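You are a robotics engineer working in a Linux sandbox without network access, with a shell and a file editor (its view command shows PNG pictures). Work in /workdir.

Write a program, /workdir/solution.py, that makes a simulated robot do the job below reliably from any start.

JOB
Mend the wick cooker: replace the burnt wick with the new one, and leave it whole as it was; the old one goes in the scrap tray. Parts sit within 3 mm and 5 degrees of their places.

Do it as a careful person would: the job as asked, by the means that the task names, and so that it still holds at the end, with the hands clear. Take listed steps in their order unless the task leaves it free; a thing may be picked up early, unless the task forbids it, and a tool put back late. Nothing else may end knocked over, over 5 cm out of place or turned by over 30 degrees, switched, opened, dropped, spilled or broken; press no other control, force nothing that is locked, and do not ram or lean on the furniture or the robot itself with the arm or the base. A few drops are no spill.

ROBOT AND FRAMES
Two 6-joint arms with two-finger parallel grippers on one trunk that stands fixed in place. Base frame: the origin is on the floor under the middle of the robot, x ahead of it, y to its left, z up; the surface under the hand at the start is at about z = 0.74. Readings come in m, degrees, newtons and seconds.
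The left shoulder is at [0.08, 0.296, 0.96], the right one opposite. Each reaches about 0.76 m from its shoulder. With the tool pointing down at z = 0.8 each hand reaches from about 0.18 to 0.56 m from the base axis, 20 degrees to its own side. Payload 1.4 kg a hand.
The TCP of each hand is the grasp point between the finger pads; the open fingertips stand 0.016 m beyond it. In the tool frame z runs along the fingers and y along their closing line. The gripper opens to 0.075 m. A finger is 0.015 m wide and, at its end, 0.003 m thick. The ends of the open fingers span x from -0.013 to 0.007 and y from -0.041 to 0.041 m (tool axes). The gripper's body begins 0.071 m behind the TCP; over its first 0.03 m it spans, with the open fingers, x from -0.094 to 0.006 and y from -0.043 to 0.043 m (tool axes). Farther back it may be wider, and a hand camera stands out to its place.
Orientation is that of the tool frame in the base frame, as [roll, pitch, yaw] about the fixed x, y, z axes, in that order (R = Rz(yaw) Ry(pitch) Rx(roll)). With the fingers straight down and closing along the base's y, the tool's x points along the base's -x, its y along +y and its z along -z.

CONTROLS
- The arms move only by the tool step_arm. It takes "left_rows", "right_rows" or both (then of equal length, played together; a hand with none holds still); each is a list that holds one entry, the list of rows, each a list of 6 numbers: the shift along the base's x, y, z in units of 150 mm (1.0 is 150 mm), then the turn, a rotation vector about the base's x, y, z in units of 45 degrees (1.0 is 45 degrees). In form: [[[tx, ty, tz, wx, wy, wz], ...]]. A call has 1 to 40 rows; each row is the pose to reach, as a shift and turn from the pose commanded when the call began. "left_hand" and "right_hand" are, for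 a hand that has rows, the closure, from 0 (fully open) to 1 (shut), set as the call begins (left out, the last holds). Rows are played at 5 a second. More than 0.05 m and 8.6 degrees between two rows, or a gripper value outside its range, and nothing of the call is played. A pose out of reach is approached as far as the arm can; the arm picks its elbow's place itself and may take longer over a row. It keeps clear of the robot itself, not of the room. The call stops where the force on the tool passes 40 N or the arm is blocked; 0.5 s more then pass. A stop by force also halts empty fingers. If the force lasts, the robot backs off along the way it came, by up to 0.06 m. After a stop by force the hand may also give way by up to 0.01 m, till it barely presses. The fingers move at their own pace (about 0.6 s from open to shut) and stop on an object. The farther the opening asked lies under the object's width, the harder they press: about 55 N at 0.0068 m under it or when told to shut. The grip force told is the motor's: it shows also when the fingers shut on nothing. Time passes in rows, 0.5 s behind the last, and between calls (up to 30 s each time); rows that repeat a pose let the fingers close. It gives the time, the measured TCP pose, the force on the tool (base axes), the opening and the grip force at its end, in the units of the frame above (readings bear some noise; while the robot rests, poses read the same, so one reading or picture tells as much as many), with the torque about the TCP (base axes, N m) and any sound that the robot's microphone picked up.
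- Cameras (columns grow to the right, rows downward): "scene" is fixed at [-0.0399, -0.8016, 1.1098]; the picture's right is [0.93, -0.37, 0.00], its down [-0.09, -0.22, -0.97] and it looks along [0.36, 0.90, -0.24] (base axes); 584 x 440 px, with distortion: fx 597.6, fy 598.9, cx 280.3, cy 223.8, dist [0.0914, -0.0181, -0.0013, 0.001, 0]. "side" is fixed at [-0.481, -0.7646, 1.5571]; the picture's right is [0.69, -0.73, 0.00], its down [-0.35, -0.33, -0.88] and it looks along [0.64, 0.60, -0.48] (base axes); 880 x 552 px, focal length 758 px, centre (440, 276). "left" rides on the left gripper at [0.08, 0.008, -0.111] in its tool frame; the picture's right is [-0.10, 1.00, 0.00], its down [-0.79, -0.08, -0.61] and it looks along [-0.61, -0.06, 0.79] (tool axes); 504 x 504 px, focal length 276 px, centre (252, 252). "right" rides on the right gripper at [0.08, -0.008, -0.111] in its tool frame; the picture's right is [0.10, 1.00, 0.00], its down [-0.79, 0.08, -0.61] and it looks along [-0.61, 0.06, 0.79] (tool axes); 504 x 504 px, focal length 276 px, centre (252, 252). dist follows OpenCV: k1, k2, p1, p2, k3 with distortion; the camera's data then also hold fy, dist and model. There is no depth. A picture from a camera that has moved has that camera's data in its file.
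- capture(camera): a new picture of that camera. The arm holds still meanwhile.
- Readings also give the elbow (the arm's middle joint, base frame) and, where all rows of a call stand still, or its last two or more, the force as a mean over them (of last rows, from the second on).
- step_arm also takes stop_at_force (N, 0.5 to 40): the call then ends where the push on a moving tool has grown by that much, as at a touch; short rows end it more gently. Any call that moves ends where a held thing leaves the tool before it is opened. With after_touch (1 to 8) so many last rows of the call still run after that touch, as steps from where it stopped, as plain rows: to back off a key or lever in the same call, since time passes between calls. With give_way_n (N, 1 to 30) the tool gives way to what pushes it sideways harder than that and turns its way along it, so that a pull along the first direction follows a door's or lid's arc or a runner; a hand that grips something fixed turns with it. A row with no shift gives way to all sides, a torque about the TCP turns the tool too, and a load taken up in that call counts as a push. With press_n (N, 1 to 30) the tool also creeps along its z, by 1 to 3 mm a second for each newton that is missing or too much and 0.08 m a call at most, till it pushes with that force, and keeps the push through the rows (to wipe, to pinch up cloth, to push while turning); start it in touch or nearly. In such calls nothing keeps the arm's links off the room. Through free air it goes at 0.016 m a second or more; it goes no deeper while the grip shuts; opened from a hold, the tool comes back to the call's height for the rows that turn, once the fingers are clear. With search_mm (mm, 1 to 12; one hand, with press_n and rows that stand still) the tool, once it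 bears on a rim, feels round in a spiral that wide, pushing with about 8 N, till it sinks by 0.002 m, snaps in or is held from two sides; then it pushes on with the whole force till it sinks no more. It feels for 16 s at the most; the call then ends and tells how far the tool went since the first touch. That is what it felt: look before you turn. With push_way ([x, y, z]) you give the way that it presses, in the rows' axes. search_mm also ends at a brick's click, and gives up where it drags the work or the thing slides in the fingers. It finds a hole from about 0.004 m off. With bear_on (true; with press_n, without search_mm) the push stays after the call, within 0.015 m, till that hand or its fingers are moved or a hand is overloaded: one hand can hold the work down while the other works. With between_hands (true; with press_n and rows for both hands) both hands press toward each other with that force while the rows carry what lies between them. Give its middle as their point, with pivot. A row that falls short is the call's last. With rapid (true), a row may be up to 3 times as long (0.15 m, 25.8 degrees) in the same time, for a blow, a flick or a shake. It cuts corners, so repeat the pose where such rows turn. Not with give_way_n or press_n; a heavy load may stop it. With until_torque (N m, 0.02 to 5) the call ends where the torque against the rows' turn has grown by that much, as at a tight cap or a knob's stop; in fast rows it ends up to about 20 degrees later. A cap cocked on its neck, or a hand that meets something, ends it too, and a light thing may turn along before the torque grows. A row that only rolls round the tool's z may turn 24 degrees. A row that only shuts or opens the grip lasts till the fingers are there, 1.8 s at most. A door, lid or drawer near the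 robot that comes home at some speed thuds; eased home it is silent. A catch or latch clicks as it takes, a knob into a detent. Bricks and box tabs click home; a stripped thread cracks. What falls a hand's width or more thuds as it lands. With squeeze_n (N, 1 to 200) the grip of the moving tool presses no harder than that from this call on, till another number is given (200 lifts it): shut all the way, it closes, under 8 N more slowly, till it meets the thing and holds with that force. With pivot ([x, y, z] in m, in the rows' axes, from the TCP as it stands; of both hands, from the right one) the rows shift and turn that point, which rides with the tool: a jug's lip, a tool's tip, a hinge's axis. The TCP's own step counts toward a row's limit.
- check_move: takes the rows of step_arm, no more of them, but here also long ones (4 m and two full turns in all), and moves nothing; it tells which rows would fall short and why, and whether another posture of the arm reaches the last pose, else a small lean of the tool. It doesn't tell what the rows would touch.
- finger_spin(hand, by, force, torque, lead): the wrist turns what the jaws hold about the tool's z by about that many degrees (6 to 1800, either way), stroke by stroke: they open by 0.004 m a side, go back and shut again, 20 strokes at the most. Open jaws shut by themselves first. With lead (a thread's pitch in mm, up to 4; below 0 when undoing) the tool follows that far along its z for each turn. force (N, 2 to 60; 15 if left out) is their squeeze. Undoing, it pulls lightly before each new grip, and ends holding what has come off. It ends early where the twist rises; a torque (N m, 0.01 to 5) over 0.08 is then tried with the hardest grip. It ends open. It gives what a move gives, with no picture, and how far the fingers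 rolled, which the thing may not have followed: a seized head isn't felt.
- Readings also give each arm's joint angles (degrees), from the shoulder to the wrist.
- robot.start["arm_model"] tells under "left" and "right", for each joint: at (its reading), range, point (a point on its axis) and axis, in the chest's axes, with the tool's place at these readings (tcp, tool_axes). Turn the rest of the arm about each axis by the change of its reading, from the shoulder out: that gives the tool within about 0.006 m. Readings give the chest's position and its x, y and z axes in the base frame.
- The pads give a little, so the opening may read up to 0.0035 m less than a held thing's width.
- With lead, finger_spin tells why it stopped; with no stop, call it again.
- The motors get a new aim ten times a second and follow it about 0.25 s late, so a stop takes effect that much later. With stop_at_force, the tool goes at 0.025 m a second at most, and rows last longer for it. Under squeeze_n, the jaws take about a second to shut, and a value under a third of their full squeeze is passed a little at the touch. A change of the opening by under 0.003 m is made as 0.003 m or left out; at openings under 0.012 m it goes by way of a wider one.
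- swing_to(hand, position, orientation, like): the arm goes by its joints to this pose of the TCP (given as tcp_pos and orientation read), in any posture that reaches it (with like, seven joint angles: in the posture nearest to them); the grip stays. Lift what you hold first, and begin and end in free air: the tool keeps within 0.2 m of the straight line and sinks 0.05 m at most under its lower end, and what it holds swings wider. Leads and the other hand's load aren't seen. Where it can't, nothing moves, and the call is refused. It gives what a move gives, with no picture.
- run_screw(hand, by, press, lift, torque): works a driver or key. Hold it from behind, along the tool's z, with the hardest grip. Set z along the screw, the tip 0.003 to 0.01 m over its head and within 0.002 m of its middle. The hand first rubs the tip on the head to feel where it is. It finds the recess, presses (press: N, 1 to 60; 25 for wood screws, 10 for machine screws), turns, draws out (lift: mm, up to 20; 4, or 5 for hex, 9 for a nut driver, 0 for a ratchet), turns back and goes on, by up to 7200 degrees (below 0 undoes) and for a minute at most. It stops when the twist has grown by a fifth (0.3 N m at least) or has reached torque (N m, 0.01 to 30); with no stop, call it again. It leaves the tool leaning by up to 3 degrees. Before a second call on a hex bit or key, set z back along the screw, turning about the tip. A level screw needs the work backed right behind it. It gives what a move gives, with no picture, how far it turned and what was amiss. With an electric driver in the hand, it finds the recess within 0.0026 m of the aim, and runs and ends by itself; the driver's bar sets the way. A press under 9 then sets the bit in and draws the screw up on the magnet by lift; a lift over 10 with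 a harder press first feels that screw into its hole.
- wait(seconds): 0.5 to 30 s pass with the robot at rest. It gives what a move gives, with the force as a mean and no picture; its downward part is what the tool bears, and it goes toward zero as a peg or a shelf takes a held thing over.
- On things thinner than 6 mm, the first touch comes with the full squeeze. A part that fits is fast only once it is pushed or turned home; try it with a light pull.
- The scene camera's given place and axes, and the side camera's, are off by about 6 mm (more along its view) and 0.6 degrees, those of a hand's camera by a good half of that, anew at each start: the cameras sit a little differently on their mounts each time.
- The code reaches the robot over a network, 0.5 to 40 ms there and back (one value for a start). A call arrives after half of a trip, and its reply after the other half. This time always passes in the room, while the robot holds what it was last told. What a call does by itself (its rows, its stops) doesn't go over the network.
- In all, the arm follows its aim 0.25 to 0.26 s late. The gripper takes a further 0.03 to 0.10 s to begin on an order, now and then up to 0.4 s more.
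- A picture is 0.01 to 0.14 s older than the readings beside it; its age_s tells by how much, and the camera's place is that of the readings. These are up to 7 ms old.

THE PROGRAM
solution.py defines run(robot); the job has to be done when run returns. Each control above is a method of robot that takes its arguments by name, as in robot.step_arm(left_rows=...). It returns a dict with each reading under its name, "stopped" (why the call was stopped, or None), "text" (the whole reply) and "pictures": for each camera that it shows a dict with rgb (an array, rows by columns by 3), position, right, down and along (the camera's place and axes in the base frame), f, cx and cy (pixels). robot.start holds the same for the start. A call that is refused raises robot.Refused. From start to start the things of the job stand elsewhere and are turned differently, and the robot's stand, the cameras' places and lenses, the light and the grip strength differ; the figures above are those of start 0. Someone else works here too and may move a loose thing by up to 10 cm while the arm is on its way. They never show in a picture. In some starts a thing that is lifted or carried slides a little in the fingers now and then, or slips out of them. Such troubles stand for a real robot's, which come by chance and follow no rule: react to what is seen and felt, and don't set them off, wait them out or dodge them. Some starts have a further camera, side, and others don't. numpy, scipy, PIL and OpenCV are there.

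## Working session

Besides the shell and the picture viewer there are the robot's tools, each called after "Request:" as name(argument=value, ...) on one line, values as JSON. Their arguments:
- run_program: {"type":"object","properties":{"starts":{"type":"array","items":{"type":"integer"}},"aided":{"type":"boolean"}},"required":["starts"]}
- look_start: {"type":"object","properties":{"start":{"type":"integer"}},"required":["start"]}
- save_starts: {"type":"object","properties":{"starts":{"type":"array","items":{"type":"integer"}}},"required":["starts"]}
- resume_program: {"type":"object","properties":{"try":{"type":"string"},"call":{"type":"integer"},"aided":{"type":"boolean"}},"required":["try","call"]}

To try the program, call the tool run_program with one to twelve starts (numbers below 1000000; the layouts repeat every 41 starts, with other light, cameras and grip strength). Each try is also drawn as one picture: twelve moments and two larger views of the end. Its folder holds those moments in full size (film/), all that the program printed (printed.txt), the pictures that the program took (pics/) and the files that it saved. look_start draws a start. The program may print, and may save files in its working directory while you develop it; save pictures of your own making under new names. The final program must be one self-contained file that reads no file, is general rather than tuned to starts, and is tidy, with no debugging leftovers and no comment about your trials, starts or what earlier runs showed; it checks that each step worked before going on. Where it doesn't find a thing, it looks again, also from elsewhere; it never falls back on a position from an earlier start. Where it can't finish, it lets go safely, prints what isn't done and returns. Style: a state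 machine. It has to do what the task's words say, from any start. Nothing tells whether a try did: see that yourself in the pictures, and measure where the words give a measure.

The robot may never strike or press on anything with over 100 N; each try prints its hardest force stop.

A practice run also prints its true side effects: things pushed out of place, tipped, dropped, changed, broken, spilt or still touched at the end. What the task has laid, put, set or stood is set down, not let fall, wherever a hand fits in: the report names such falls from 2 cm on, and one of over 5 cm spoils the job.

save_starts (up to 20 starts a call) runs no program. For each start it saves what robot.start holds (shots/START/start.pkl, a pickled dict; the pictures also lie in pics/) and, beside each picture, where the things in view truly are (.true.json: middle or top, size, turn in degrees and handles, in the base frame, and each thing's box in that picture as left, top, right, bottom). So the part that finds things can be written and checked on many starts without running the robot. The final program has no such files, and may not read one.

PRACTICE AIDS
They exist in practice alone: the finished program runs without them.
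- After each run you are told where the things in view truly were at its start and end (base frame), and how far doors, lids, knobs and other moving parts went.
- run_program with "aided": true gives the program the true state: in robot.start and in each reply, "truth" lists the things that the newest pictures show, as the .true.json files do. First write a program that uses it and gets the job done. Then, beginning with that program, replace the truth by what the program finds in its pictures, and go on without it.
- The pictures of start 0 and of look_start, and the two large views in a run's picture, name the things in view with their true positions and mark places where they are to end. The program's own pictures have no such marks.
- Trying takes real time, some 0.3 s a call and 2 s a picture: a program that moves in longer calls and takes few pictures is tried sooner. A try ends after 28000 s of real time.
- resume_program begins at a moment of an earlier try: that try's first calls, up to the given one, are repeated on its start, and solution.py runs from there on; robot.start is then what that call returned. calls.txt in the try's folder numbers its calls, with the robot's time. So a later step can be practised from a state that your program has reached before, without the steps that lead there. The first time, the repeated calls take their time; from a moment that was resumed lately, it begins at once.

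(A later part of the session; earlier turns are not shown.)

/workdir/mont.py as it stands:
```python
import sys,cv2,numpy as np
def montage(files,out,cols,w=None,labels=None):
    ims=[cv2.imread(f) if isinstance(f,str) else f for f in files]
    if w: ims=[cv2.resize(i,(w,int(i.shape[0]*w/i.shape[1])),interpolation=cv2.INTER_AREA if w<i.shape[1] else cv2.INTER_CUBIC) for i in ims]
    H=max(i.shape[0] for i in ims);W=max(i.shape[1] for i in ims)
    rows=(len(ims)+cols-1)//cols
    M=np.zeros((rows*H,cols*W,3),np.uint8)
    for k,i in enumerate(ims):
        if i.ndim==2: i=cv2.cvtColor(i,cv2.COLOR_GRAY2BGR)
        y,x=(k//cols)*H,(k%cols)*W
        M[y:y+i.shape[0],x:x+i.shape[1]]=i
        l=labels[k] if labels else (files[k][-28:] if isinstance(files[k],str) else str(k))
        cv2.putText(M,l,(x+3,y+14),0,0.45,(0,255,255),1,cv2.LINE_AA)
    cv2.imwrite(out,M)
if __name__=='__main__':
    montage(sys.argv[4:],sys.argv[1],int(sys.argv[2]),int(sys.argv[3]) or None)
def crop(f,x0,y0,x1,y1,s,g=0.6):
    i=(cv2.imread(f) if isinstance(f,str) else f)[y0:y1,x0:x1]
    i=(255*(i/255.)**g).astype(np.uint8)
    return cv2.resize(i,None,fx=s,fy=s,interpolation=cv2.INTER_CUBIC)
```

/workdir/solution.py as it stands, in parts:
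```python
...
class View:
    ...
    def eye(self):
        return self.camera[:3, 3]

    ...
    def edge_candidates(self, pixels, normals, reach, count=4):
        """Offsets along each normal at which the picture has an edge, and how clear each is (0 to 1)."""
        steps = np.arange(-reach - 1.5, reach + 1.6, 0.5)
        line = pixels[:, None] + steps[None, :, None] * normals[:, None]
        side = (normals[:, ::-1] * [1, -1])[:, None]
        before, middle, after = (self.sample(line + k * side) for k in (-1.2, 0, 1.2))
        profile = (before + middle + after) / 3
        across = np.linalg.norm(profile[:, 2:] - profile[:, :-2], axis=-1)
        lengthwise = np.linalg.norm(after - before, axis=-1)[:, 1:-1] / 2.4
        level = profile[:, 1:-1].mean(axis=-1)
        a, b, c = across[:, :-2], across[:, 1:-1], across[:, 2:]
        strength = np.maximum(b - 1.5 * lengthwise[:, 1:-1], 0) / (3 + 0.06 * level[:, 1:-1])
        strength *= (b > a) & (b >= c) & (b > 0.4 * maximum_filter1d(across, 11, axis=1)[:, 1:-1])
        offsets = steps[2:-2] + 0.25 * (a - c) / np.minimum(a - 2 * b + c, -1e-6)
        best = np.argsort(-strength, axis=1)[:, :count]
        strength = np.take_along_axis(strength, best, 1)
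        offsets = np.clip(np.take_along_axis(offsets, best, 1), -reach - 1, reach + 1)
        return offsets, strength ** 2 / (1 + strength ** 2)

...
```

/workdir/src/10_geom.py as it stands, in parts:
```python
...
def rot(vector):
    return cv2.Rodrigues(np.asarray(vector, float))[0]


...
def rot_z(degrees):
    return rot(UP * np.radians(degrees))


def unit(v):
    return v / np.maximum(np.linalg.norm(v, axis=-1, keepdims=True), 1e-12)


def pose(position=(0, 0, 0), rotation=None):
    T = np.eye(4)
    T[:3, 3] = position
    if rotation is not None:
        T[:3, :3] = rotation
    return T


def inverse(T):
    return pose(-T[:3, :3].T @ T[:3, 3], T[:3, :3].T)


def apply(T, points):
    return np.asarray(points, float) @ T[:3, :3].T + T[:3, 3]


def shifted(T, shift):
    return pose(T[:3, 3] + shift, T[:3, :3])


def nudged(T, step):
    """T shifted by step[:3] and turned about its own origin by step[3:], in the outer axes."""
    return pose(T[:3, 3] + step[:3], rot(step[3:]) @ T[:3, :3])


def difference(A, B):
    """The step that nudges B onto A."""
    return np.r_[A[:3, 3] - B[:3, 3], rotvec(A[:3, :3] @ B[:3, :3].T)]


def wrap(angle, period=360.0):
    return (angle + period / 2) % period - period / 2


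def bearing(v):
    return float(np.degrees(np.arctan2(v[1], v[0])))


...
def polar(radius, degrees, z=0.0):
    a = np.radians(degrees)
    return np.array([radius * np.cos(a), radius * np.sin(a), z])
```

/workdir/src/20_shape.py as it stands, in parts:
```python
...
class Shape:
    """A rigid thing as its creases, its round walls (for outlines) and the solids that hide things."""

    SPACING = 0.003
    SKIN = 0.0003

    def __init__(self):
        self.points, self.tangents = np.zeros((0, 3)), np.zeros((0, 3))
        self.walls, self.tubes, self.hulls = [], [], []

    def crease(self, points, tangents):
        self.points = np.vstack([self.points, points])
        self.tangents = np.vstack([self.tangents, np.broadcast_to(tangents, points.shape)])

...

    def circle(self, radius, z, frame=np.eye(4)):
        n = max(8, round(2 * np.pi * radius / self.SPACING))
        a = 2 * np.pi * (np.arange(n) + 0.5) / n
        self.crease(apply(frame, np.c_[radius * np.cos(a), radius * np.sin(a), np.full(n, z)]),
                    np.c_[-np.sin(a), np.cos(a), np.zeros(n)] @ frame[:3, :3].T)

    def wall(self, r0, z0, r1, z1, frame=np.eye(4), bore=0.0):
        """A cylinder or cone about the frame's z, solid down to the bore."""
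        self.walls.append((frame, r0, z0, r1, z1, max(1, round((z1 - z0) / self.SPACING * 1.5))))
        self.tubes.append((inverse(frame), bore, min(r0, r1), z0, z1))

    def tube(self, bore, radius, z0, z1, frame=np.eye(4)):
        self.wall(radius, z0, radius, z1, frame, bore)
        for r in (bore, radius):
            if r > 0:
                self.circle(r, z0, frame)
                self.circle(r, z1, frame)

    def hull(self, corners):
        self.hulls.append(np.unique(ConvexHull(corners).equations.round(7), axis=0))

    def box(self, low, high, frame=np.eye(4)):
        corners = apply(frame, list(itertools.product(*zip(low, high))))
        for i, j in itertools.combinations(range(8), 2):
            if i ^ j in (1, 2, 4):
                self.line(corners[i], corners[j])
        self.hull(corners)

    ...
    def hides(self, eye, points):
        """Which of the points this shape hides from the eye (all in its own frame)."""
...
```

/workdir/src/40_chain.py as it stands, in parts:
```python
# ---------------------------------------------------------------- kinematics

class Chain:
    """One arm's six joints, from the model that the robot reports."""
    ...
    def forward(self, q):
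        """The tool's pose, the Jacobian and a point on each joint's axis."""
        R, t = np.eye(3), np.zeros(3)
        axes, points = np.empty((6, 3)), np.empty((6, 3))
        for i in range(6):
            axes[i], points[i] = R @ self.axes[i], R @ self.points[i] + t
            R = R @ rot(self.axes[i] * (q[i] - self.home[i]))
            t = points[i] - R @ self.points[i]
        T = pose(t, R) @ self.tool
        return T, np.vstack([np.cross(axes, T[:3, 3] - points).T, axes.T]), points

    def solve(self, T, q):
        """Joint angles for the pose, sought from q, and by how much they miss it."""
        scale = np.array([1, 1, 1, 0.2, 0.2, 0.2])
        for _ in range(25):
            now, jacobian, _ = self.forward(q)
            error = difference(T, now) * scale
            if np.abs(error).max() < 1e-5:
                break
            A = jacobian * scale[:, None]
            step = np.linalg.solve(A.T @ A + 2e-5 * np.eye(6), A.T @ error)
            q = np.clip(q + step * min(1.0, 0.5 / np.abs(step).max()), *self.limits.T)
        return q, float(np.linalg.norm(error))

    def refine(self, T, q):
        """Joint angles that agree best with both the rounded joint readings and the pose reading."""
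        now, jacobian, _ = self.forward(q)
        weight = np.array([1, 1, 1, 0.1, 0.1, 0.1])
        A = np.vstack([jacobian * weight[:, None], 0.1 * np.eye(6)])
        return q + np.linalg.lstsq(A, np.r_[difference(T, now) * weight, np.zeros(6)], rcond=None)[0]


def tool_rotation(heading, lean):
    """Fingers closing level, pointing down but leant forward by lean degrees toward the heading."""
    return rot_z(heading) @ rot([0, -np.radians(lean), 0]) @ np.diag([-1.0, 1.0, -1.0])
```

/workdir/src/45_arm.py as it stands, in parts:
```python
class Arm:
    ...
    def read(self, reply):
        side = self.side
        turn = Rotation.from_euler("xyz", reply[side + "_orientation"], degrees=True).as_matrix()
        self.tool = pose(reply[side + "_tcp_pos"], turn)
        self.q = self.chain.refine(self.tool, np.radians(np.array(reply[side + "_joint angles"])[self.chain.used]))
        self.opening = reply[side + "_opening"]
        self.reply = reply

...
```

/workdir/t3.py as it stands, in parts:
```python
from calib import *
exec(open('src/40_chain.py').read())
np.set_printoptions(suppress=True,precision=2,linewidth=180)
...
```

```bash
cd /workdir; mkdir -p old && cp -r src old/src0 && sed -i "s#src/{f}#old/src0/{f}#" calib.py
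python3 - <<'E'
s=open('src/20_shape.py').read()
s=s.replace('''        self.walls, self.tubes, self.hulls = [], [], []
''','''        self.walls, self.tubes, self.hulls = [], [], []
        self.cloud = np.zeros((0, 3))
''')
s=s.replace('''    def circle(self, radius, z, frame=np.eye(4)):
        n = max(8, round(2 * np.pi * radius / self.SPACING))
        a = 2 * np.pi * (np.arange(n) + 0.5) / n
''','''    def circle(self, radius, z, frame=np.eye(4), sweep=2 * np.pi):
        n = max(8, round(sweep * radius / self.SPACING))
        a = sweep * (np.arange(n) + 0.5) / n
''')
s=s.replace('''        self.tubes.append((inverse(frame), bore, min(r0, r1), z0, z1))
''','''        self.tubes.append((inverse(frame), bore, min(r0, r1), z0, z1))
        for share in np.linspace(0, 1, 2 + int((z1 - z0) / self.COARSE)):
            radius = r0 + share * (r1 - r0)
            ring = ring_points(radius, z0 + share * (z1 - z0), 4 + int(6 * radius / self.COARSE))
            self.cloud = np.vstack([self.cloud, apply(frame, ring)])
''')
s=s.replace('''        self.hulls.append(np.unique(ConvexHull(corners).equations.round(7), axis=0))
''','''        solid = ConvexHull(corners)
        self.hulls.append(np.unique(solid.equations.round(7), axis=0))
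        for i, j in {pair for face in solid.simplices for pair in itertools.combinations(sorted(face), 2)}:
            a, b = solid.points[[i, j]]
            self.cloud = np.vstack([self.cloud, np.linspace(a, b, 2 + int(np.linalg.norm(b - a) / self.COARSE))])
''')
s=s.replace('''    SKIN = 0.0003
''','''    COARSE = 0.015
    SKIN = 0.0003
''')
s=s.replace('''        corners = apply(frame, list(itertools.product(*zip(low, high))))
''','''        corners = apply(frame, box_corners(low, high))
''')
s+='''
    def distance(self, points):
        """A lower bound of how far the nearest of the points (own frame) is from the solids."""
        nearest = np.inf
        for frame, bore, radius, z0, z1 in self.tubes:
            p = apply(frame, points)
            r = np.hypot(p[:, 0], p[:, 1])
            radial = np.maximum(r - radius, bore - r if bore > 0 else -1.0)
            axial = np.maximum(z0 - p[:, 2], p[:, 2] - z1)
            outside = np.hypot(np.maximum(radial, 0), np.maximum(axial, 0))
            nearest = min(nearest, (outside + np.minimum(np.maximum(radial, axial), 0)).min())
        for planes in self.hulls:
            nearest = min(nearest, (points @ planes[:, :3].T + planes[:, 3]).max(axis=1).min())
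        return nearest


def gap(shape, place, other, other_place, enough=0.04):
    """The room between two placed shapes, measured up to enough."""
    room = enough
    between = inverse(other_place) @ place
    for points, solid in ((apply(between, shape.cloud), other), (apply(inverse(between), other.cloud), shape)):
        near = ((points > solid.cloud.min(axis=0) - enough) & (points < solid.cloud.max(axis=0) + enough)).all(axis=1)
        if near.any():
            room = min(room, solid.distance(points[near]))
    return room
'''
open('src/20_shape.py','w').write(s)
s=open('src/10_geom.py').read()
s+='''

def ring_points(radius, z, count=24):
    return np.array([polar(radius, 360 * k / count, z) for k in range(count)])


def box_corners(low, high):
    return np.array(list(itertools.product(*zip(low, high))), float)


def tool_rotation(heading, lean):
    """Fingers closing level, pointing down but leant forward by lean degrees toward the heading."""
    return rot_z(heading) @ rot([0, -np.radians(lean), 0]) @ np.diag([-1.0, 1.0, -1.0])
'''
open('src/10_geom.py','w').write(s)
s=open('src/40_chain.py').read()
s=s[:s.index('\n\ndef tool_rotation')]
open('src/40_chain.py','w').write(s)
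E
cat > src/00_head.py <<'E'
import functools
import itertools

import cv2
import numpy as np
from scipy.linalg import block_diag
from scipy.ndimage import maximum_filter1d
from scipy.spatial import ConvexHull
from scipy.spatial.transform import Rotation

TABLE = 0.74            # height of the table top
OPEN = 0.075            # widest opening of a gripper

# The cooker, measured from the middle of its foot; its control knob points along -y.
DECK = 0.055
COLLAR_TOP = 0.069
TUBE_TOP = 0.099
LEG_TOP = 0.140
PIN_TOP = 0.152
LEG_CIRCLE = 0.0791
LEG_ANGLES = (90, 210, 330)
BAR_ANGLES = (30, 150, 270)
TRAY_SIZE = np.array([0.150, 0.120, 0.028])
TRAY_FLOOR = 0.004

E
cat > src/25_parts.py <<'E'
def cooker_shape():
    shape = Shape()
    shape.wall(0.095, 0.0044, 0.095, 0.0482)
    shape.wall(0.095, 0.0482, 0.089, DECK)
    shape.wall(0.0225, DECK, 0.0225, 0.0958)
    shape.wall(0.0225, 0.0958, 0.0185, TUBE_TOP)
    for radius, z in ((0.095, 0.0044), (0.095, 0.026), (0.095, 0.0482), (0.089, DECK),
                      (0.0225, DECK), (0.0225, 0.0958), (0.0185, TUBE_TOP)):
        shape.circle(radius, z)
    shape.tube(0.0416, 0.046, DECK, COLLAR_TOP)
    for angle in LEG_ANGLES:
        leg = pose(polar(LEG_CIRCLE, angle))
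        shape.tube(0, 0.0063, DECK, LEG_TOP, leg)
        shape.wall(0.0038, LEG_TOP, 0.0038, 0.1497, leg)
        shape.wall(0.0038, 0.1497, 0.0019, PIN_TOP, leg)
        shape.circle(0.0019, PIN_TOP, leg)
    shape.tube(0, 0.0119, DECK, 0.064, pose(polar(0.0682, 31)))
    spindle = pose([0, 0, 0.0623], rot([np.pi / 2, 0, 0]))
    shape.wall(0.0012, 0.046, 0.0012, 0.104, spindle)
    shape.tube(0, 0.0128, 0.104, 0.110, spindle)
    return shape


def support_shape():
    shape = Shape()
    shape.tube(0.068, 0.090, 0, 0.0058)
    for angle in BAR_ANGLES:
        bar = pose(rotation=rot_z(angle))
        shape.box([0, -0.0032, 0.0183], [0.0889, 0.0032, 0.0333], bar)
        shape.box([0.0681, -0.0032, 0.0058], [0.0889, 0.0032, 0.0193], bar)
    for angle in LEG_ANGLES:
        shape.circle(0.0043, 0.0063, pose(polar(LEG_CIRCLE, angle)))
    return shape


def chimney_shape():
    shape = Shape()
    shape.tube(0.0353, 0.0391, 0, 0.0795)
    shape.tube(0, 0.0181, 0.079, 0.0795)
    shape.tube(0, 0.0076, 0.0795, 0.099)
    for angle in (0, 120, 240):
        shape.box([0.0171, -0.003, 0.079], [0.0363, 0.003, 0.0795], pose(rotation=rot_z(angle)))
    return shape


def wick_shape():
    shape = Shape()
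    shape.tube(0.0231, 0.028, 0, 0.050)
    shape.circle(0.028, 0.0281)
    return shape


def tray_shape():
    shape = Shape()
    corner, wall, height = 0.014, 0.004, TRAY_SIZE[2]
    for quarter in range(4):
        side = pose(rotation=rot_z(90 * quarter))
        x, y = np.roll(TRAY_SIZE[:2], quarter) / 2
        for inset, z in ((0, 0.001), (0, height), (wall, height)):
            shape.line(*apply(side, [[x - inset, corner - y, z], [x - inset, y - corner, z]]))
            shape.circle(corner - inset, z, side @ pose([x - corner, y - corner, 0]), np.pi / 2)
        shape.hull(apply(side, box_corners([x - wall, corner / 2 - y, 0], [x, y - corner / 2, height])))
    shape.hull(box_corners([*(wall - TRAY_SIZE[:2] / 2), 0], [*(TRAY_SIZE[:2] / 2 - wall), TRAY_FLOOR]))
    return shape


def finger_edges(opening, side, frame):
    """The finger edges that a hand's own camera sees, put into the given frame."""
    corners = 0.001 * np.array([
        [6.52, 2.08, 15.94], [6.37, 7.21, -11.63], [6.62, 22.1, -47.73], [5.56, -0.54, 14.48], [-5.39, 0.07, 15.96],
        [-17.28, 0.03, 2.25], [-56.04, 2.37, -42.27], [9.4, 2.71, -62.97], [7.17, 22.44, -61.43]])
    shape = Shape()
    shape.SPACING = 0.0015
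    for sign in (-1, 1):
        finger = apply(frame, (corners + [0, opening / 2, 0]) * [1, sign, 1])
        heel = [(7, 8)] if (sign < 0) == (side == "left") else []
        for i, j in [(0, 1), (1, 2), (3, 4), (4, 5), (5, 6), (3, 7), (0, 3)] + heel:
            shape.line(finger[i], finger[j])
    return shape


@functools.lru_cache(None)
def hand_shape(opening, margin=0.0):
    """The fingers and the gripper's body, in the tool frame."""
    shape = Shape()
    outline = [(6.5, 16, 2.5), (-5.5, 16, 2.5), (7, -48, 22.5), (9, -63, 23), (-56, -42, 12), (-76, -63, 23)]
    finger = 0.001 * np.array([[x, y, z] for x, z, thickness in outline for y in (0, thickness)])
    finger += margin * np.sign(finger - [0, 0.001, 0])
    for sign in (-1, 1):
        shape.hull((finger + [0, opening / 2, 0]) * [1, sign, 1])
    half = max(0.048, opening / 2 + 0.024) + margin
    shape.hull(box_corners([-0.094, -half, -0.105], [0.010, half, -0.062 + margin]))
    shape.wall(0.042, -0.23, 0.042, -0.105, pose([-0.042, 0, 0]))
    return shape


def camera_shape():
    """The hand camera and its stalk, in the tool frame."""
    shape = Shape()
    shape.hull(np.vstack([box_corners([0.068, -0.026, -0.135], [0.103, 0.026, -0.098]),
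                          box_corners([-0.01, -0.01, -0.18], [0, 0.01, -0.15])]))
    return shape


def trunk_shape():
    """The shelf on which the arms stand."""
    shape = Shape()
    shape.hull(box_corners([-0.05, -0.42, 0.84], [0.15, 0.42, 0.895]))
    return shape


def is_green(rgb, _):
    return (rgb[..., 1] > 1.25 * rgb[..., 0] + 4) & (rgb[..., 1] > rgb[..., 2])


def is_red(rgb, _):
    return rgb[..., 0] > 1.5 * np.maximum(rgb[..., 1], rgb[..., 2]) + 10


def is_pale(rgb, white):
    return rgb.min(axis=-1) > 0.45 * white


def is_dark(rgb, white):
    return rgb.mean(axis=-1) < 0.55 * white


def is_brass(rgb, _):
    return rgb[..., 0] > 1.45 * rgb[..., 2] + 4


class Thing:
    """A thing and where it is believed to be: on the table, on another thing or in a hand."""

    def __init__(self, name, shape, colour=None, marks=None):
        self.name, self.shape = name, shape
        self.colour, self.marks = colour, marks
        self.parent, self.local = None, None

    @property
    def known(self):
        return self.local is not None and (not isinstance(self.parent, Thing) or self.parent.known)

    @property
    def place(self):
        return self.local if self.parent is None else self.parent.place @ self.local

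    def put(self, place, parent=None):
        self.parent, self.local = parent, place if parent is None else inverse(parent.place) @ place

    def lineage(self):
        """The thing itself and all that carries it."""
        if isinstance(self.parent, Thing):
            return [self, *self.parent.lineage()]
        return [self] if self.parent is None else [self, self.parent]

E
cat > src/30_view.py <<'E'
# ---------------------------------------------------------------- pictures and fitting

class View:
    """A picture from a hand's camera, which follows the arm's calibration."""

    def __init__(self, picture, arm, things):
        self.arm, self.things = arm, things
        self.rgb = np.ascontiguousarray(picture["rgb"][:, :, :3], np.float32)
        self.height, self.width = self.rgb.shape[:2]
        self.focal = float(picture["f"])
        self.centre = np.array([picture["cx"], picture["cy"]], float) - 0.5
        self.smooth = cv2.GaussianBlur(self.rgb, (0, 0), 0.6)
        self.white = float(np.percentile(self.rgb[:self.height // 2].mean(axis=-1), 85))
        self.hand = hand_shape(round(arm.opening, 3), 0.0015)
        self.update()

    def update(self):
        self.camera = self.arm.place @ self.arm.mount
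        self.eye = self.camera[:3, 3]

    def project(self, points):
        c = (points - self.eye) @ self.camera[:3, :3]
        return c[..., :2] / np.maximum(c[..., 2:], 1e-3) * self.focal + self.centre

    def gradient(self, points, normals):
        """How fast each point's pixel moves along its normal as the point moves."""
        c = (points - self.eye) @ self.camera[:3, :3]
        depth = np.maximum(c[:, 2:], 1e-3)
        return np.c_[normals, -(normals * c[:, :2] / depth).sum(axis=1)] @ self.camera[:3, :3].T * self.focal / depth

    def inside(self, pixels, margin=2):
        return ((pixels >= margin) & (pixels <= np.array([self.width, self.height]) - 1 - margin)).all(axis=-1)

    def sees(self, points):
        """Which points lie in the picture with neither the hand nor a known thing before them."""
        seen = self.inside(self.project(points)) & ((points - self.eye) @ self.camera[:3, 2] > 0.02)
        solids = [(thing.shape, thing.place) for thing in self.things if thing.known]
        for shape, place in solids + ([(self.hand, self.arm.place)] if self.hand else []):
            back = inverse(place)
            seen[seen] = ~shape.hides(apply(back, self.eye), apply(back, points[seen]))
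        return seen

    def sample(self, pixels, image=None):
        pixels = np.asarray(pixels, np.float32)
        grid = pixels.reshape(len(pixels), -1, 2)
        values = cv2.remap(self.smooth if image is None else image, grid[..., 0], grid[..., 1], cv2.INTER_LINEAR)
        return values.reshape(pixels.shape[:-1] + values.shape[2:])

    def outline(self, thing):
        """The thing's visible edge points (own frame), their pixels and pixel normals."""
        place = thing.place
        points, tangents = thing.shape.edges(apply(inverse(place), self.eye))
        keep = self.sees(apply(place, points))
        points, tangents = points[keep], tangents[keep]
        pixels = self.project(apply(place, points))
        along = self.project(apply(place, points + 1e-4 * tangents)) - pixels
        return points, pixels, unit(along)[:, ::-1] * [1, -1]

    def edge_candidates(self, pixels, normals, reach, count=4):
        """Offsets along each normal at which the picture has an edge, and how clear each is (0 to 1)."""
        steps = np.arange(-reach - 1.5, reach + 1.6, 0.5)
        line = pixels[:, None] + steps[None, :, None] * normals[:, None]
        side = (normals[:, ::-1] * [1, -1])[:, None]
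        before, middle, after = (self.sample(line + k * side) for k in (-1.2, 0, 1.2))
        profile = (before + middle + after) / 3
        across = np.linalg.norm(profile[:, 2:] - profile[:, :-2], axis=-1)
        lengthwise = np.linalg.norm(after - before, axis=-1)[:, 1:-1] / 2.4
        level = profile[:, 1:-1].mean(axis=-1)
        a, b, c = across[:, :-2], across[:, 1:-1], across[:, 2:]
        strength = np.maximum(b - 1.5 * lengthwise[:, 1:-1], 0) / (3 + 0.06 * level[:, 1:-1])
        strength *= (b > a) & (b >= c) & (b > 0.4 * maximum_filter1d(across, 11, axis=1)[:, 1:-1])
        strength *= self.inside(line[:, 2:-2], 3)
        offsets = steps[2:-2] + 0.25 * (a - c) / np.minimum(a - 2 * b + c, -1e-6)
        best = np.argsort(-strength, axis=1)[:, :count]
        strength = np.take_along_axis(strength, best, 1)
        offsets = np.clip(np.take_along_axis(offsets, best, 1), -reach - 1, reach + 1)
        return offsets, strength ** 2 / (1 + strength ** 2)

    def match(self, thing):
        """The share of the thing's outline that lies on edges; nothing if too little shows or the colour is wrong."""
        _, pixels, normals = self.outline(thing)
        if len(pixels) < 25:
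            return 0.0
        if thing.colour:
            marks = apply(thing.place, thing.marks)
            marks = marks[self.sees(marks)]
            if len(marks) >= 4 and thing.colour(self.sample(self.project(marks)), self.white).mean() < 0.5:
                return 0.0
        offsets, strength = self.edge_candidates(pixels, normals, 3)
        return float((strength * (np.abs(offsets) < 1.2)).max(axis=1).mean())

    @functools.cached_property
    def edge_maps(self):
        """For eight directions of the normal, how clear an edge lies near each pixel, less the clutter around."""
        gx, gy = (cv2.Sobel(self.smooth, cv2.CV_32F, *order, scale=1 / 8) for order in ((1, 0), (0, 1)))
        scale = 3 + 0.06 * self.smooth.mean(axis=-1)
        maps = []
        for angle in np.arange(8) * np.pi / 8:
            c, s = float(np.cos(angle)), float(np.sin(angle))
            across, lengthwise = np.linalg.norm(gx * c + gy * s, axis=-1), np.linalg.norm(gy * c - gx * s, axis=-1)
            strength = (np.maximum(across - 1.5 * lengthwise, 0) / scale) ** 2
            near = cv2.GaussianBlur(cv2.dilate(strength / (1 + strength), np.ones((3, 3))), (0, 0), 1.0)
            maps.append(near - 0.7 * cv2.blur(near, (21, 21)))
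        return np.array(maps)


WIDE = ((24, 12), (16, 8), (10, 5), (6, 3), (4, 1.5), (3, 0.8))
NARROW = WIDE[3:] + WIDE[-1:]
MIDDLING = WIDE[2:]


def spread(shift, lift, tilt, turn):
    """How far a thing may be from where it is believed: sideways, in height (m), tilted and turned (degrees)."""
    return np.r_[shift, shift, lift, np.radians([tilt, tilt, turn])]


class Fit:
    """Moves the free things, and the arm's joint offsets, till their outlines lie on the picture's edges.

    The beliefs are left as they were until the fit is accepted."""

    def __init__(self, view, free, schedule, start=None):
        self.view, self.free = view, free
        arm = view.arm
        before = self.state()
        for thing, local in (start or {}).items():
            thing.local = local
        shown = [thing for thing in view.things if thing.known and any(t in free for t in thing.lineage())]
        prior = block_diag(np.linalg.inv(arm.doubt), *(np.diag(s ** -2) for s in free.values()))
        moved = np.zeros(len(prior))
        for reach, blur in schedule:
            outlines = [(thing, *view.outline(thing)) for thing in shown]
            edges = [(*item, *view.edge_candidates(*item[2:], reach)) for item in outlines if len(item[1])]
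            for _ in range(3):
                information, pull = prior.copy(), -prior @ moved
                for thing, points, pixels, normals, offsets, strength in edges:
                    points = apply(thing.place, points)
                    misses = offsets - ((view.project(points) - pixels) * normals).sum(axis=1, keepdims=True)
                    weights = strength * np.exp(-0.5 * (misses / blur) ** 2)
                    weights /= (weights.sum(axis=1, keepdims=True) + 0.15) * 4 * blur ** 2
                    slopes = self.slopes(thing, points, normals)
                    information += slopes.T @ (slopes * weights.sum(axis=1, keepdims=True))
                    pull += slopes.T @ (weights * misses).sum(axis=1)
                step = np.linalg.solve(information, pull)
                moved += step
                self.advance(step)
        self.matches = {thing: view.match(thing) for thing in shown}
        self.quality = min(self.matches[thing] for thing in free)
        self.score = np.mean(list(self.matches.values()))
        self.doubt = np.linalg.inv(information)[:6, :6]
        self.result = self.state()
        self.restore(before)

    def slopes(self, thing, points, normals):
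        """How each edge point's pixel moves with each of the unknowns."""
        arm, lineage = self.view.arm, thing.lineage()
        gradient = self.view.gradient(points, normals)

        def about(carrier):
            if carrier not in lineage and carrier is not arm:
                return np.zeros((len(points), 6))
            return np.c_[gradient, np.cross(points - carrier.place[:3, 3], gradient)]

        return np.hstack([-about(arm) @ arm.jacobian * (arm not in lineage), *map(about, self.free)])

    def advance(self, step):
        steps = step.reshape(-1, 6)
        offsets, places = self.state()
        self.restore((offsets + steps[0], [local @ inverse(thing.place) @ nudged(thing.place, change)
                                           for thing, local, change in zip(self.free, places, steps[1:])]))

    def state(self):
        return self.view.arm.offsets, [thing.local for thing in self.free]

    def restore(self, state):
        self.view.arm.calibrate(state[0])
        for thing, local in zip(self.free, state[1]):
            thing.local = local
        self.view.update()

    def accept(self):
        self.restore(self.result)
        self.view.arm.doubt = self.doubt


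def table_grid(step, centre=(0.45, 0.0), radius=0.75):
    """Points of the table's plane within the radius, in front of the robot."""
    ticks = np.arange(-radius, radius + step / 2, step)
    points = np.array([[centre[0] + x, centre[1] + y, TABLE] for x in ticks for y in ticks
                       if np.hypot(x, y) <= radius + step / 2])
    return points[(points[:, 0] > 0.12) & (points[:, 0] < 0.85)]


def best_apart(scored, count, apart=0.02):
    """The best of the (score, place) pairs, no two of them at the same spot."""
    chosen = []
    for _, place in sorted(scored, key=lambda pair: -pair[0]):
        if len(chosen) < count and all(np.linalg.norm(place[:3, 3] - other[:3, 3]) > apart for other in chosen):
            chosen.append(place)
    return chosen


def colour_guesses(view, thing, radius, height):
    """Spots where the picture shows a patch of the thing's colour that is about as large as the thing."""
    step = 0.005
    x, y = np.meshgrid(np.arange(0.1, 0.85, step), np.arange(-0.65, 0.65, step), indexing="ij")
    points = np.stack([x, y, np.full_like(x, TABLE + height)], axis=-1)
    patch = thing.colour(view.sample(view.project(points)), view.white).astype(np.float32)
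    ticks = np.arange(-1.4 * radius, 1.4 * radius + step / 2, step)
    r = np.hypot(*np.meshgrid(ticks, ticks)) / radius
    kernel = (r < 1) / (r < 1).sum() - 0.7 * ((r > 1.15) & (r < 1.4)) / ((r > 1.15) & (r < 1.4)).sum()
    score = cv2.filter2D(patch, -1, kernel, borderType=cv2.BORDER_CONSTANT)
    peaks = (score == cv2.dilate(score, np.ones((15, 15)))) & (score > 0.22)
    return best_apart([(s, pose([*p[:2], TABLE])) for s, p in zip(score[peaks], points[peaks])], 2, radius)


def outline_guesses(view, thing, rests, centre, radius, count=5):
    """Places near the centre at which the thing, resting in one of the given ways, would explain the edges best."""
    cell = 0.048
    shifts = np.array([[x, y, 0] for x in np.linspace(-0.024, 0.024, 13) for y in np.linspace(-0.024, 0.024, 13)])
    before, scored = thing.local, []
    spots = table_grid(cell, centre, radius)
    for spot in spots[view.inside(view.project(spots), -20)]:
        for rest in rests:
            thing.local = shifted(rest, spot)
            points, _, normals = view.outline(thing)
            if len(points) < 40:
                continue
            pick = slice(None, None, 1 + len(points) // 150)
            pixels = view.project(apply(thing.local, points[pick]) + shifts[:, None]).round().astype(int)
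            ways = np.round(np.arctan2(normals[pick, 1], normals[pick, 0]) * 8 / np.pi).astype(int) % 8
            inside = view.inside(pixels)
            values = view.edge_maps[ways, pixels[..., 1] * inside, pixels[..., 0] * inside] * inside
            scores = values.sum(axis=1) / (values.shape[1] + 20)
            scored.append((scores.max(), shifted(thing.local, shifts[scores.argmax()])))
    thing.local = before
    return best_apart(scored, count)

E
```

```text
(no output)
```

```bash
cd /workdir; cat > src/45_arm.py <<'E'
class Arm:
    """One arm with its hand and camera.

    Its joints read wrong by offsets that are learnt from pictures. They also stick, so each command leads
    its joint by the play that friction leaves, and the last millimetres are made by short pulses."""

    PLAY = np.radians([0.3, 1.45, 1.15, 1.6, 1.1, 0.9])
    BREAKAWAY = np.radians([0.5, 1.9, 1.5, 1.8, 1.2, 1.0])
    PULSE_GAIN = np.array([0.7, 0.7, 0.7, 0.7, 0.9, 0.9])
    STILL = np.radians(0.12)
    LIMIT_MARGIN = np.radians([[5, 5], [5, 5], [16, 5], [5, 5], [8, 8], [5, 5]]) * [1, -1]

    def __init__(self, robot, side):
        self.robot, self.side = robot, side
        self.chain = Chain(robot.start, side)
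        self.offsets = np.zeros(6)
        self.doubt = np.diag(np.radians([1.0, 1.5, 1.5, 3.0, 2.0, 2.0]) ** 2)
        self.slack, self.play = np.zeros(6), self.PLAY.copy()
        self.friction_doubt = np.tile(np.diag(np.radians([1.0, 0.2]) ** 2), (6, 1, 1))
        self.breakaway = np.tile(self.BREAKAWAY, (2, 1))
        self.read(robot.start)
        self.looked_from = self.q
        self.mount = None

    def read(self, reply):
        side = self.side
        turn = Rotation.from_euler("xyz", reply[side + "_orientation"], degrees=True).as_matrix()
        angles = np.radians(np.array(reply[side + "_joint angles"])[self.chain.used])
        self.reading = self.chain.refine(pose(reply[side + "_tcp_pos"], turn), angles)
        self.opening = reply[side + "_opening"]
        self.calibrate(self.offsets)

    def calibrate(self, offsets):
        self.offsets, self.q = offsets, self.reading + offsets
        self.place, self.jacobian = self.chain.forward(self.q)

    def picture(self):
        picture = self.robot.capture(camera=self.side)["pictures"][self.side]
        if self.mount is None:
            u, _, vt = np.linalg.svd(np.array([picture[k] for k in ("right", "down", "along")], float).T)
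            self.mount = inverse(self.chain.forward(self.reading)[0]) @ pose(picture["position"], u @ vt)
        drift = 0.001 + 0.008 * np.linalg.norm(self.q - self.looked_from)
        self.doubt = self.doubt + np.eye(6) * drift ** 2
        self.looked_from = self.q
        return picture

    def heading_to(self, point):
        return bearing(point - self.chain.points[0])

    def distance_to(self, point):
        return float(np.linalg.norm((point - self.chain.points[0])[:2]))

    def joints(self, target, near=None):
        """Joint angles for a pose of the tool, well within the limits, or None."""
        if near is None:
            near = np.radians([-self.heading_to(target[:3, 3]), 20, 85, 45, 90, 0])
        q, miss = self.chain.solve(target, near)
        low, high = (self.chain.limits + self.LIMIT_MARGIN).T
        free = (q >= np.minimum(low, self.q - 0.01)) & (q <= np.maximum(high, self.q + 0.01))
        return q if miss < 0.001 and free.all() else None

    def line(self, target, pace, start=None):
        """Joint angles along the straight way to the pose, or None where it can't be kept."""
        q = self.q if start is None else start
        begin = self.chain.forward(q)[0]
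        step = difference(target, begin)
        n = int(max(np.linalg.norm(step[:3]), 0.25 * np.linalg.norm(step[3:])) / pace) + 1
        path = []
        for k in range(n):
            q = self.joints(nudged(begin, step * (k + 1) / n), q)
            if q is None:
                return None
            path.append(q)
        return path

    def command(self, aims, **options):
        """Plays joint aims as rows."""
        aim = self.reading + self.slack
        poses = [self.chain.forward(aim)[0]]
        for target in aims:
            target = np.clip(target - self.offsets, *(self.chain.limits + [0.005, -0.005]).T)
            step = difference(self.chain.forward(target)[0], poses[-1])
            n = int(max(np.linalg.norm(step[:3]) / 0.045, np.linalg.norm(step[3:]) / np.radians(7.8))) + 1
            poses += [self.chain.forward(aim + (target - aim) * (k + 1) / n)[0] for k in range(n)]
            aim = target
        for first in range(0, len(poses) - 1, 40):
            steps = [difference(T, poses[first]) for T in poses[first + 1:first + 41]]
            rows = [(step / np.repeat([0.15, np.pi / 4], 3)).tolist() for step in steps]
            reply = self.robot.step_arm(**{self.side + "_rows": [rows]}, **options)
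            self.read(reply)
            if reply["stopped"]:
                self.slack = np.zeros(6)
                self.friction_doubt[:, 0, 0] += np.radians(1.0) ** 2
                raise Trouble(f"the {self.side} arm was stopped: {reply['stopped']}")
        self.slack = aim - self.reading

    def follow(self, path, free=True):
        """Runs along a list of joint angles and ends with the commands relaxed."""
        path = np.array([self.q, *path])
        ways, run = np.zeros_like(path), np.zeros(6)
        for joint in range(6):
            mark = 0
            for k in range(1, len(path)):
                change = path[k, joint] - path[mark, joint]
                if abs(change) > self.STILL:
                    run[joint] = change + run[joint] * (change * run[joint] > 0)
                    ways[mark + 1:k + 1, joint], mark = np.sign(change), k
            ways[mark + 1:, joint] = ways[mark, joint]
        ways[0] = 0.8 * ways[1]
        aims = list(path + ways * self.play)
        self.command(aims + [aims[-1], path[-1]])
        if free:
            self.learn_friction(self.q - path[-1], run, np.linalg.norm(path[-1] - path[0]))

    def learn_friction(self, misses, runs, travel):
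        """Shares what each joint missed its end by between its droop and its play."""
        self.friction_doubt[:, 0, 0] += (0.01 * travel) ** 2 + np.radians(0.04) ** 2
        for joint in np.flatnonzero(np.abs(runs) > np.radians(2)):
            doubt, effect = self.friction_doubt[joint], np.array([1, -np.sign(runs[joint])])
            doubt[0, 0] += max(misses[joint] ** 2 - np.radians(0.9) ** 2, 0)
            gain = doubt @ effect / (effect @ doubt @ effect + np.radians(0.3) ** 2)
            self.slack[joint] += gain[0] * misses[joint]
            self.play[joint] = max(self.play[joint] + gain[1] * misses[joint], 0.4 * self.PLAY[joint])
            doubt -= np.outer(gain, effect @ doubt)

    def move(self, target, pace=0.01, free=True):
        path = self.line(target, pace)
        if path is None:
            raise Trouble(f"the {self.side} arm can't reach far enough")
        self.follow(path, free)

    def pulse(self, change, free=True):
        """Shifts joints by less than a stick-slip jump, with a brief command past their friction."""
        before, way = self.q, np.sign(change) * (np.abs(change) > np.radians(0.05))
        slot = ((way > 0).astype(int), np.arange(6))
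        height = self.breakaway[slot] + np.abs(change) / self.PULSE_GAIN
        self.command([before + way * height, before + way * np.abs(change)])
        if free:
            went = way * (self.q - before)
            lesson = np.radians(0.12) * (went < np.radians(0.04)) + 0.8 * np.clip(np.abs(change) - went, -0.006, 0.006)
            self.breakaway[slot] = np.clip(self.breakaway[slot] + lesson * np.abs(way),
                                           0.4 * self.BREAKAWAY, 2.2 * self.BREAKAWAY)

    def miss(self, target, point=(0, 0, 0)):
        """How far the given point of the tool is from where the pose wants it; a turn counts too."""
        shift = np.linalg.norm(apply(target, point) - apply(self.place, point))
        return max(shift, 0.08 * np.linalg.norm(difference(target, self.place)[3:]))

    def settle(self, target, within, point=(0, 0, 0), tries=10):
        """Brings the tool, and above all the given point of it, to the pose."""
        if self.miss(target, point) > 0.008:
            self.move(target, 0.008)
        goal = self.chain.solve(target, self.q)[0]
        for _ in range(tries):
            if self.miss(target, point) < within:
                break
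            self.pulse(np.clip(goal - self.q, -0.02, 0.02))
        return self.miss(target, point)

    def grip(self, opening, force=200, rows=5):
        closure = float(np.clip(1 - opening / OPEN, 0, 1))
        self.command([self.q + self.slack] * rows, **{self.side + "_hand": closure}, squeeze_n=force)

E
python3 - <<'E'
s=open('src/40_chain.py').read()
s=s.replace('''"""The tool's pose, the Jacobian and a point on each joint's axis."""''','''"""The tool's pose and the Jacobian."""''').replace(", axes.T]), points",", axes.T])").replace("now, jacobian, _ =","now, jacobian =")
s=s.replace('''# ---------------------------------------------------------------- kinematics
''','''# ---------------------------------------------------------------- the arms

class Trouble(Exception):
    """A step didn't work."""

''')
open('src/40_chain.py','w').write(s+'\n\n')
E
cat > src/50_scene.py <<'E'
# ---------------------------------------------------------------- what is where

GOOD_MATCH, FAIR_MATCH = 0.58, 0.45
STANDING = spread(0.02, 0.0003, 0.1, 15)
SEATED = spread(0.002, 0.001, 0.5, 4)
HELD = spread(0.008, 0.006, 4, 4)


class Scene:
    """The things of the job, and the ways to find them in pictures."""

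    def __init__(self):
        top = ring_points(0.0255, 0.0501)
        self.cooker = Thing("cooker", cooker_shape(), is_green, ring_points(0.07, DECK + 0.0001))
        self.tray = Thing("scrap tray", tray_shape(), is_red, ring_points(0.045, TRAY_FLOOR + 0.0001))
        self.support = Thing("pan support", support_shape(), is_dark, ring_points(0.074, 0.0059))
        self.chimney = Thing("chimney", chimney_shape(), is_brass, ring_points(0.003, 0.0991, 6))
        self.burnt = Thing("burnt wick", wick_shape(), is_dark, top)
        self.fresh = Thing("new wick", wick_shape(), is_pale, top)
        self.things = [self.cooker, self.tray, self.support, self.chimney, self.burnt, self.fresh]
        for part, height in ((self.support, LEG_TOP), (self.chimney, DECK), (self.burnt, DECK)):
            part.parent, part.local = self.cooker, pose([0, 0, height])

    def look(self, arm):
        return View(arm.picture(), arm, self.things)

    @staticmethod
    def measure_mount(view):
        """Where the camera sits on its hand, from the fingers in its picture, and how well they matched."""
        arm = view.arm
        fingers = Thing("fingers", finger_edges(arm.opening, arm.side, inverse(arm.mount)))
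        fingers.parent, fingers.local = arm, arm.mount
        things, hand = view.things, view.hand
        view.things, view.hand = [fingers], None
        starts = [arm.mount @ pose([x, y, 0]) for x, y in itertools.product((-0.004, 0, 0.004), repeat=2)]
        fit = max((Fit(view, {fingers: spread(0.004, 0.004, 0.35, 0.35)}, MIDDLING, {fingers: start})
                   for start in starts), key=lambda fit: fit.quality)
        view.things, view.hand = things, hand
        return arm.mount @ inverse(fit.result[1][0]) @ arm.mount, fit.quality

    def find_cooker(self, view):
        cooker = self.cooker
        free = {cooker: spread(0.04, 0.0003, 0.1, 20)}
        fits = [Fit(view, free, WIDE[:1] + WIDE, {cooker: guess @ pose(rotation=rot_z(turn))})
                for guess in colour_guesses(view, cooker, 0.095, 0.04) for turn in range(0, 120, 20)]
        if not fits or max(fit.score for fit in fits) < FAIR_MATCH:
            return False
        max(fits, key=lambda fit: fit.score).accept()
        self.find_knob(view)
        return True

    def find_knob(self, view):
        """Picks, of the three turns that the legs allow, the one that puts the knob and the filler cap right."""
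        cooker, found = self.cooker, self.cooker.local
        brass = np.vstack([ring_points(0.006, 0.0641, 6) + polar(0.0682, 31),
                           ring_points(0.007, 0, 6)[:, [0, 2, 1]] + [0, -0.107, 0.0623]])
        scores = {}
        for turn in (0, 120, 240):
            cooker.local = found @ pose(rotation=rot_z(turn))
            colours = view.sample(view.project(apply(cooker.local, brass)))
            scores[turn] = view.match(cooker) + 0.05 * is_brass(colours, view.white).mean()
        cooker.local = found @ pose(rotation=rot_z(max(scores, key=scores.get)))

    def find_tray(self, view):
        tray = self.tray
        fits = [Fit(view, {tray: STANDING}, WIDE, {tray: guess @ pose(rotation=rot_z(turn))})
                for guess in colour_guesses(view, tray, 0.07, 0.015) for turn in range(0, 180, 30)]
        return self.accept_best(fits)

    def find_part(self, view, part, rests, centre, radius):
        guesses = outline_guesses(view, part, rests, centre, radius)
        return self.accept_best([Fit(view, {part: STANDING}, MIDDLING, {part: guess}) for guess in guesses])

    @staticmethod
    def accept_best(fits):
        best = max(fits, key=lambda fit: fit.quality, default=None)
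        if best is None or best.quality < FAIR_MATCH:
            return False
        best.accept()
        return True

E
cat > lib.py <<'E'
import glob,pickle,json,time,sys
for _f in sorted(glob.glob('/workdir/src/*.py')): exec(compile(open(_f).read(),_f,'exec'))
from mont import montage,crop
np.set_printoptions(suppress=True,precision=2,linewidth=180)
K=np.repeat([1e3,57.3],3)
class Fake:
    def __init__(s,n): s.start=pickle.load(open(f'/workdir/shots/{n}/start.pkl','rb'))
    def capture(s,camera): return s.start
def truth(s):
    T={}
    for f in glob.glob(f'/workdir/shots/{s}/pics/*.true.json'):
        for t in json.load(open(f))['things']: T[t['name']]=t
    return T
def draw(view,s=1,g=.7,col=((0,255,255),(255,0,255),(255,255,0),(0,255,0),(255,128,0),(0,0,255))):
    im=(255*(view.rgb[:,:,::-1]/255.)**g).astype(np.uint8); im=cv2.resize(im,None,fx=s,fy=s,interpolation=cv2.INTER_CUBIC)
    for k,t in enumerate(view.things):
        if not t.known: continue
        for p in view.outline(t)[1]: cv2.circle(im,tuple(np.round(((p+.5)*s-.5)*16).astype(int)),10,col[k%6],-1,cv2.LINE_AA,4)
    return im
E
cat > t4.py <<'E'
from lib import *
ims=[];lab=[]
for s in map(int,sys.argv[1:]):
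    T=truth(s)
    for h in('left','right'):
        t0=time.time(); sc=Scene(); a=Arm(Fake(s),h); v=sc.look(a); m,q=sc.measure_mount(v); d=difference(m,a.mount)*K; a.mount=m; v.update()
        out=f'{s} {h[0]} m{q:.2f}'
        if sc.find_cooker(v): p=sc.cooker.place; out+=f" cook {v.match(sc.cooker):.2f} {v.match(sc.support):.2f} {v.match(sc.chimney):.2f} {((p[:2,3]-T['burner chimney']['centre'][:2])*1e3).round()} {wrap(bearing(p[:,0])-T['wick cooker']['yaw']):.0f}"
        if sc.find_tray(v): p=sc.tray.place; out+=f" | tray {v.match(sc.tray):.2f} {((p[:2,3]-T['scrap tray']['centre'][:2])*1e3).round()} {wrap(bearing(p[:,0])-T['scrap tray']['yaw'],180):.0f}"
        if sc.find_part(v,sc.fresh,[np.eye(4)],(.45,0),.45): p=sc.fresh.place; out+=f" | wick {v.match(sc.fresh):.2f} {((p[:2,3]-T['new wick']['centre'][:2])*1e3).round()}"
        print(out,f'{time.time()-t0:.1f}s',flush=True); ims.append(draw(v)); lab.append(f'{s}{h[0]}')
montage(ims[:20],'v/a.png',5,400,lab)
E
python3 t4.py 0 1 4 7 8 14 21 22 36 39
```

```text
0 l m0.72 cook 0.73 0.70 0.76 [-4. -7.] -1 | tray 0.49 [-21.  15.] 86 | wick 0.87 [257. -17.] 2.5s
0 r m0.75 | wick 0.61 [311. 116.] 0.4s
1 l m0.70 cook 0.68 0.65 0.69 [-2.  1.] 3 | tray 0.62 [9. 1.] 2 2.5s
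1 r m0.77 | tray 0.48 [28. -1.] -84 0.6s
4 l m0.57 | wick 0.62 [ 16. -12.] 1.9s
4 r m0.73 | wick 0.71 [-14.   5.] 0.5s
7 l m0.80 cook 0.68 0.64 0.72 [-3. 18.] 4 | tray 0.67 [23. 12.] 4 2.6s
7 r m0.77 | tray 0.68 [-21.  -6.] -2 | wick 0.69 [107. 321.] 2.9s
8 l m0.66 cook 0.66 0.69 0.67 [-10.  -5.] -1 | tray 0.56 [-14.  -2.] -1 | wick 0.76 [-14.  -5.] 2.6s
8 r m0.72 | tray 0.56 [-5.  7.] 84 | wick 0.66 [25.  2.] 0.6s
14 l m0.64 cook 0.71 0.70 0.66 [-11.  -3.] 1 | wick 0.80 [-10.  -3.] 2.1s
14 r m0.75 0.4s
21 l m0.66 cook 0.63 0.54 0.63 [ 2. -2.] 1 2.0s
21 r m0.57 | tray 0.59 [-20.   4.] 2 | wick 0.77 [ 93. 285.] 1.8s
22 l m0.83 cook 0.67 0.67 0.69 [ 2. -0.] -2 1.9s
22 r m0.78 cook 0.72 0.70 0.70 [-2. -0.] 1 | tray 0.65 [ 3. -1.] 1 2.4s
36 l m0.71 | tray 0.51 [ 15. -15.] 4 | wick 0.73 [16. -2.] 0.7s
36 r m0.74 cook 0.68 0.62 0.76 [ 4. -3.] -1 | tray 0.61 [-1. -2.] -2 | wick 0.81 [-1. -7.] 2.4s
39 l m0.67 cook 0.71 0.64 0.69 [-10.  -3.] -2 2.0s
39 r m0.50 cook 0.63 0.56 0.71 [14. -0.] -4 | tray 0.46 [-4. 15.] -3 | wick 0.70 [1. 7.] 2.3s
```

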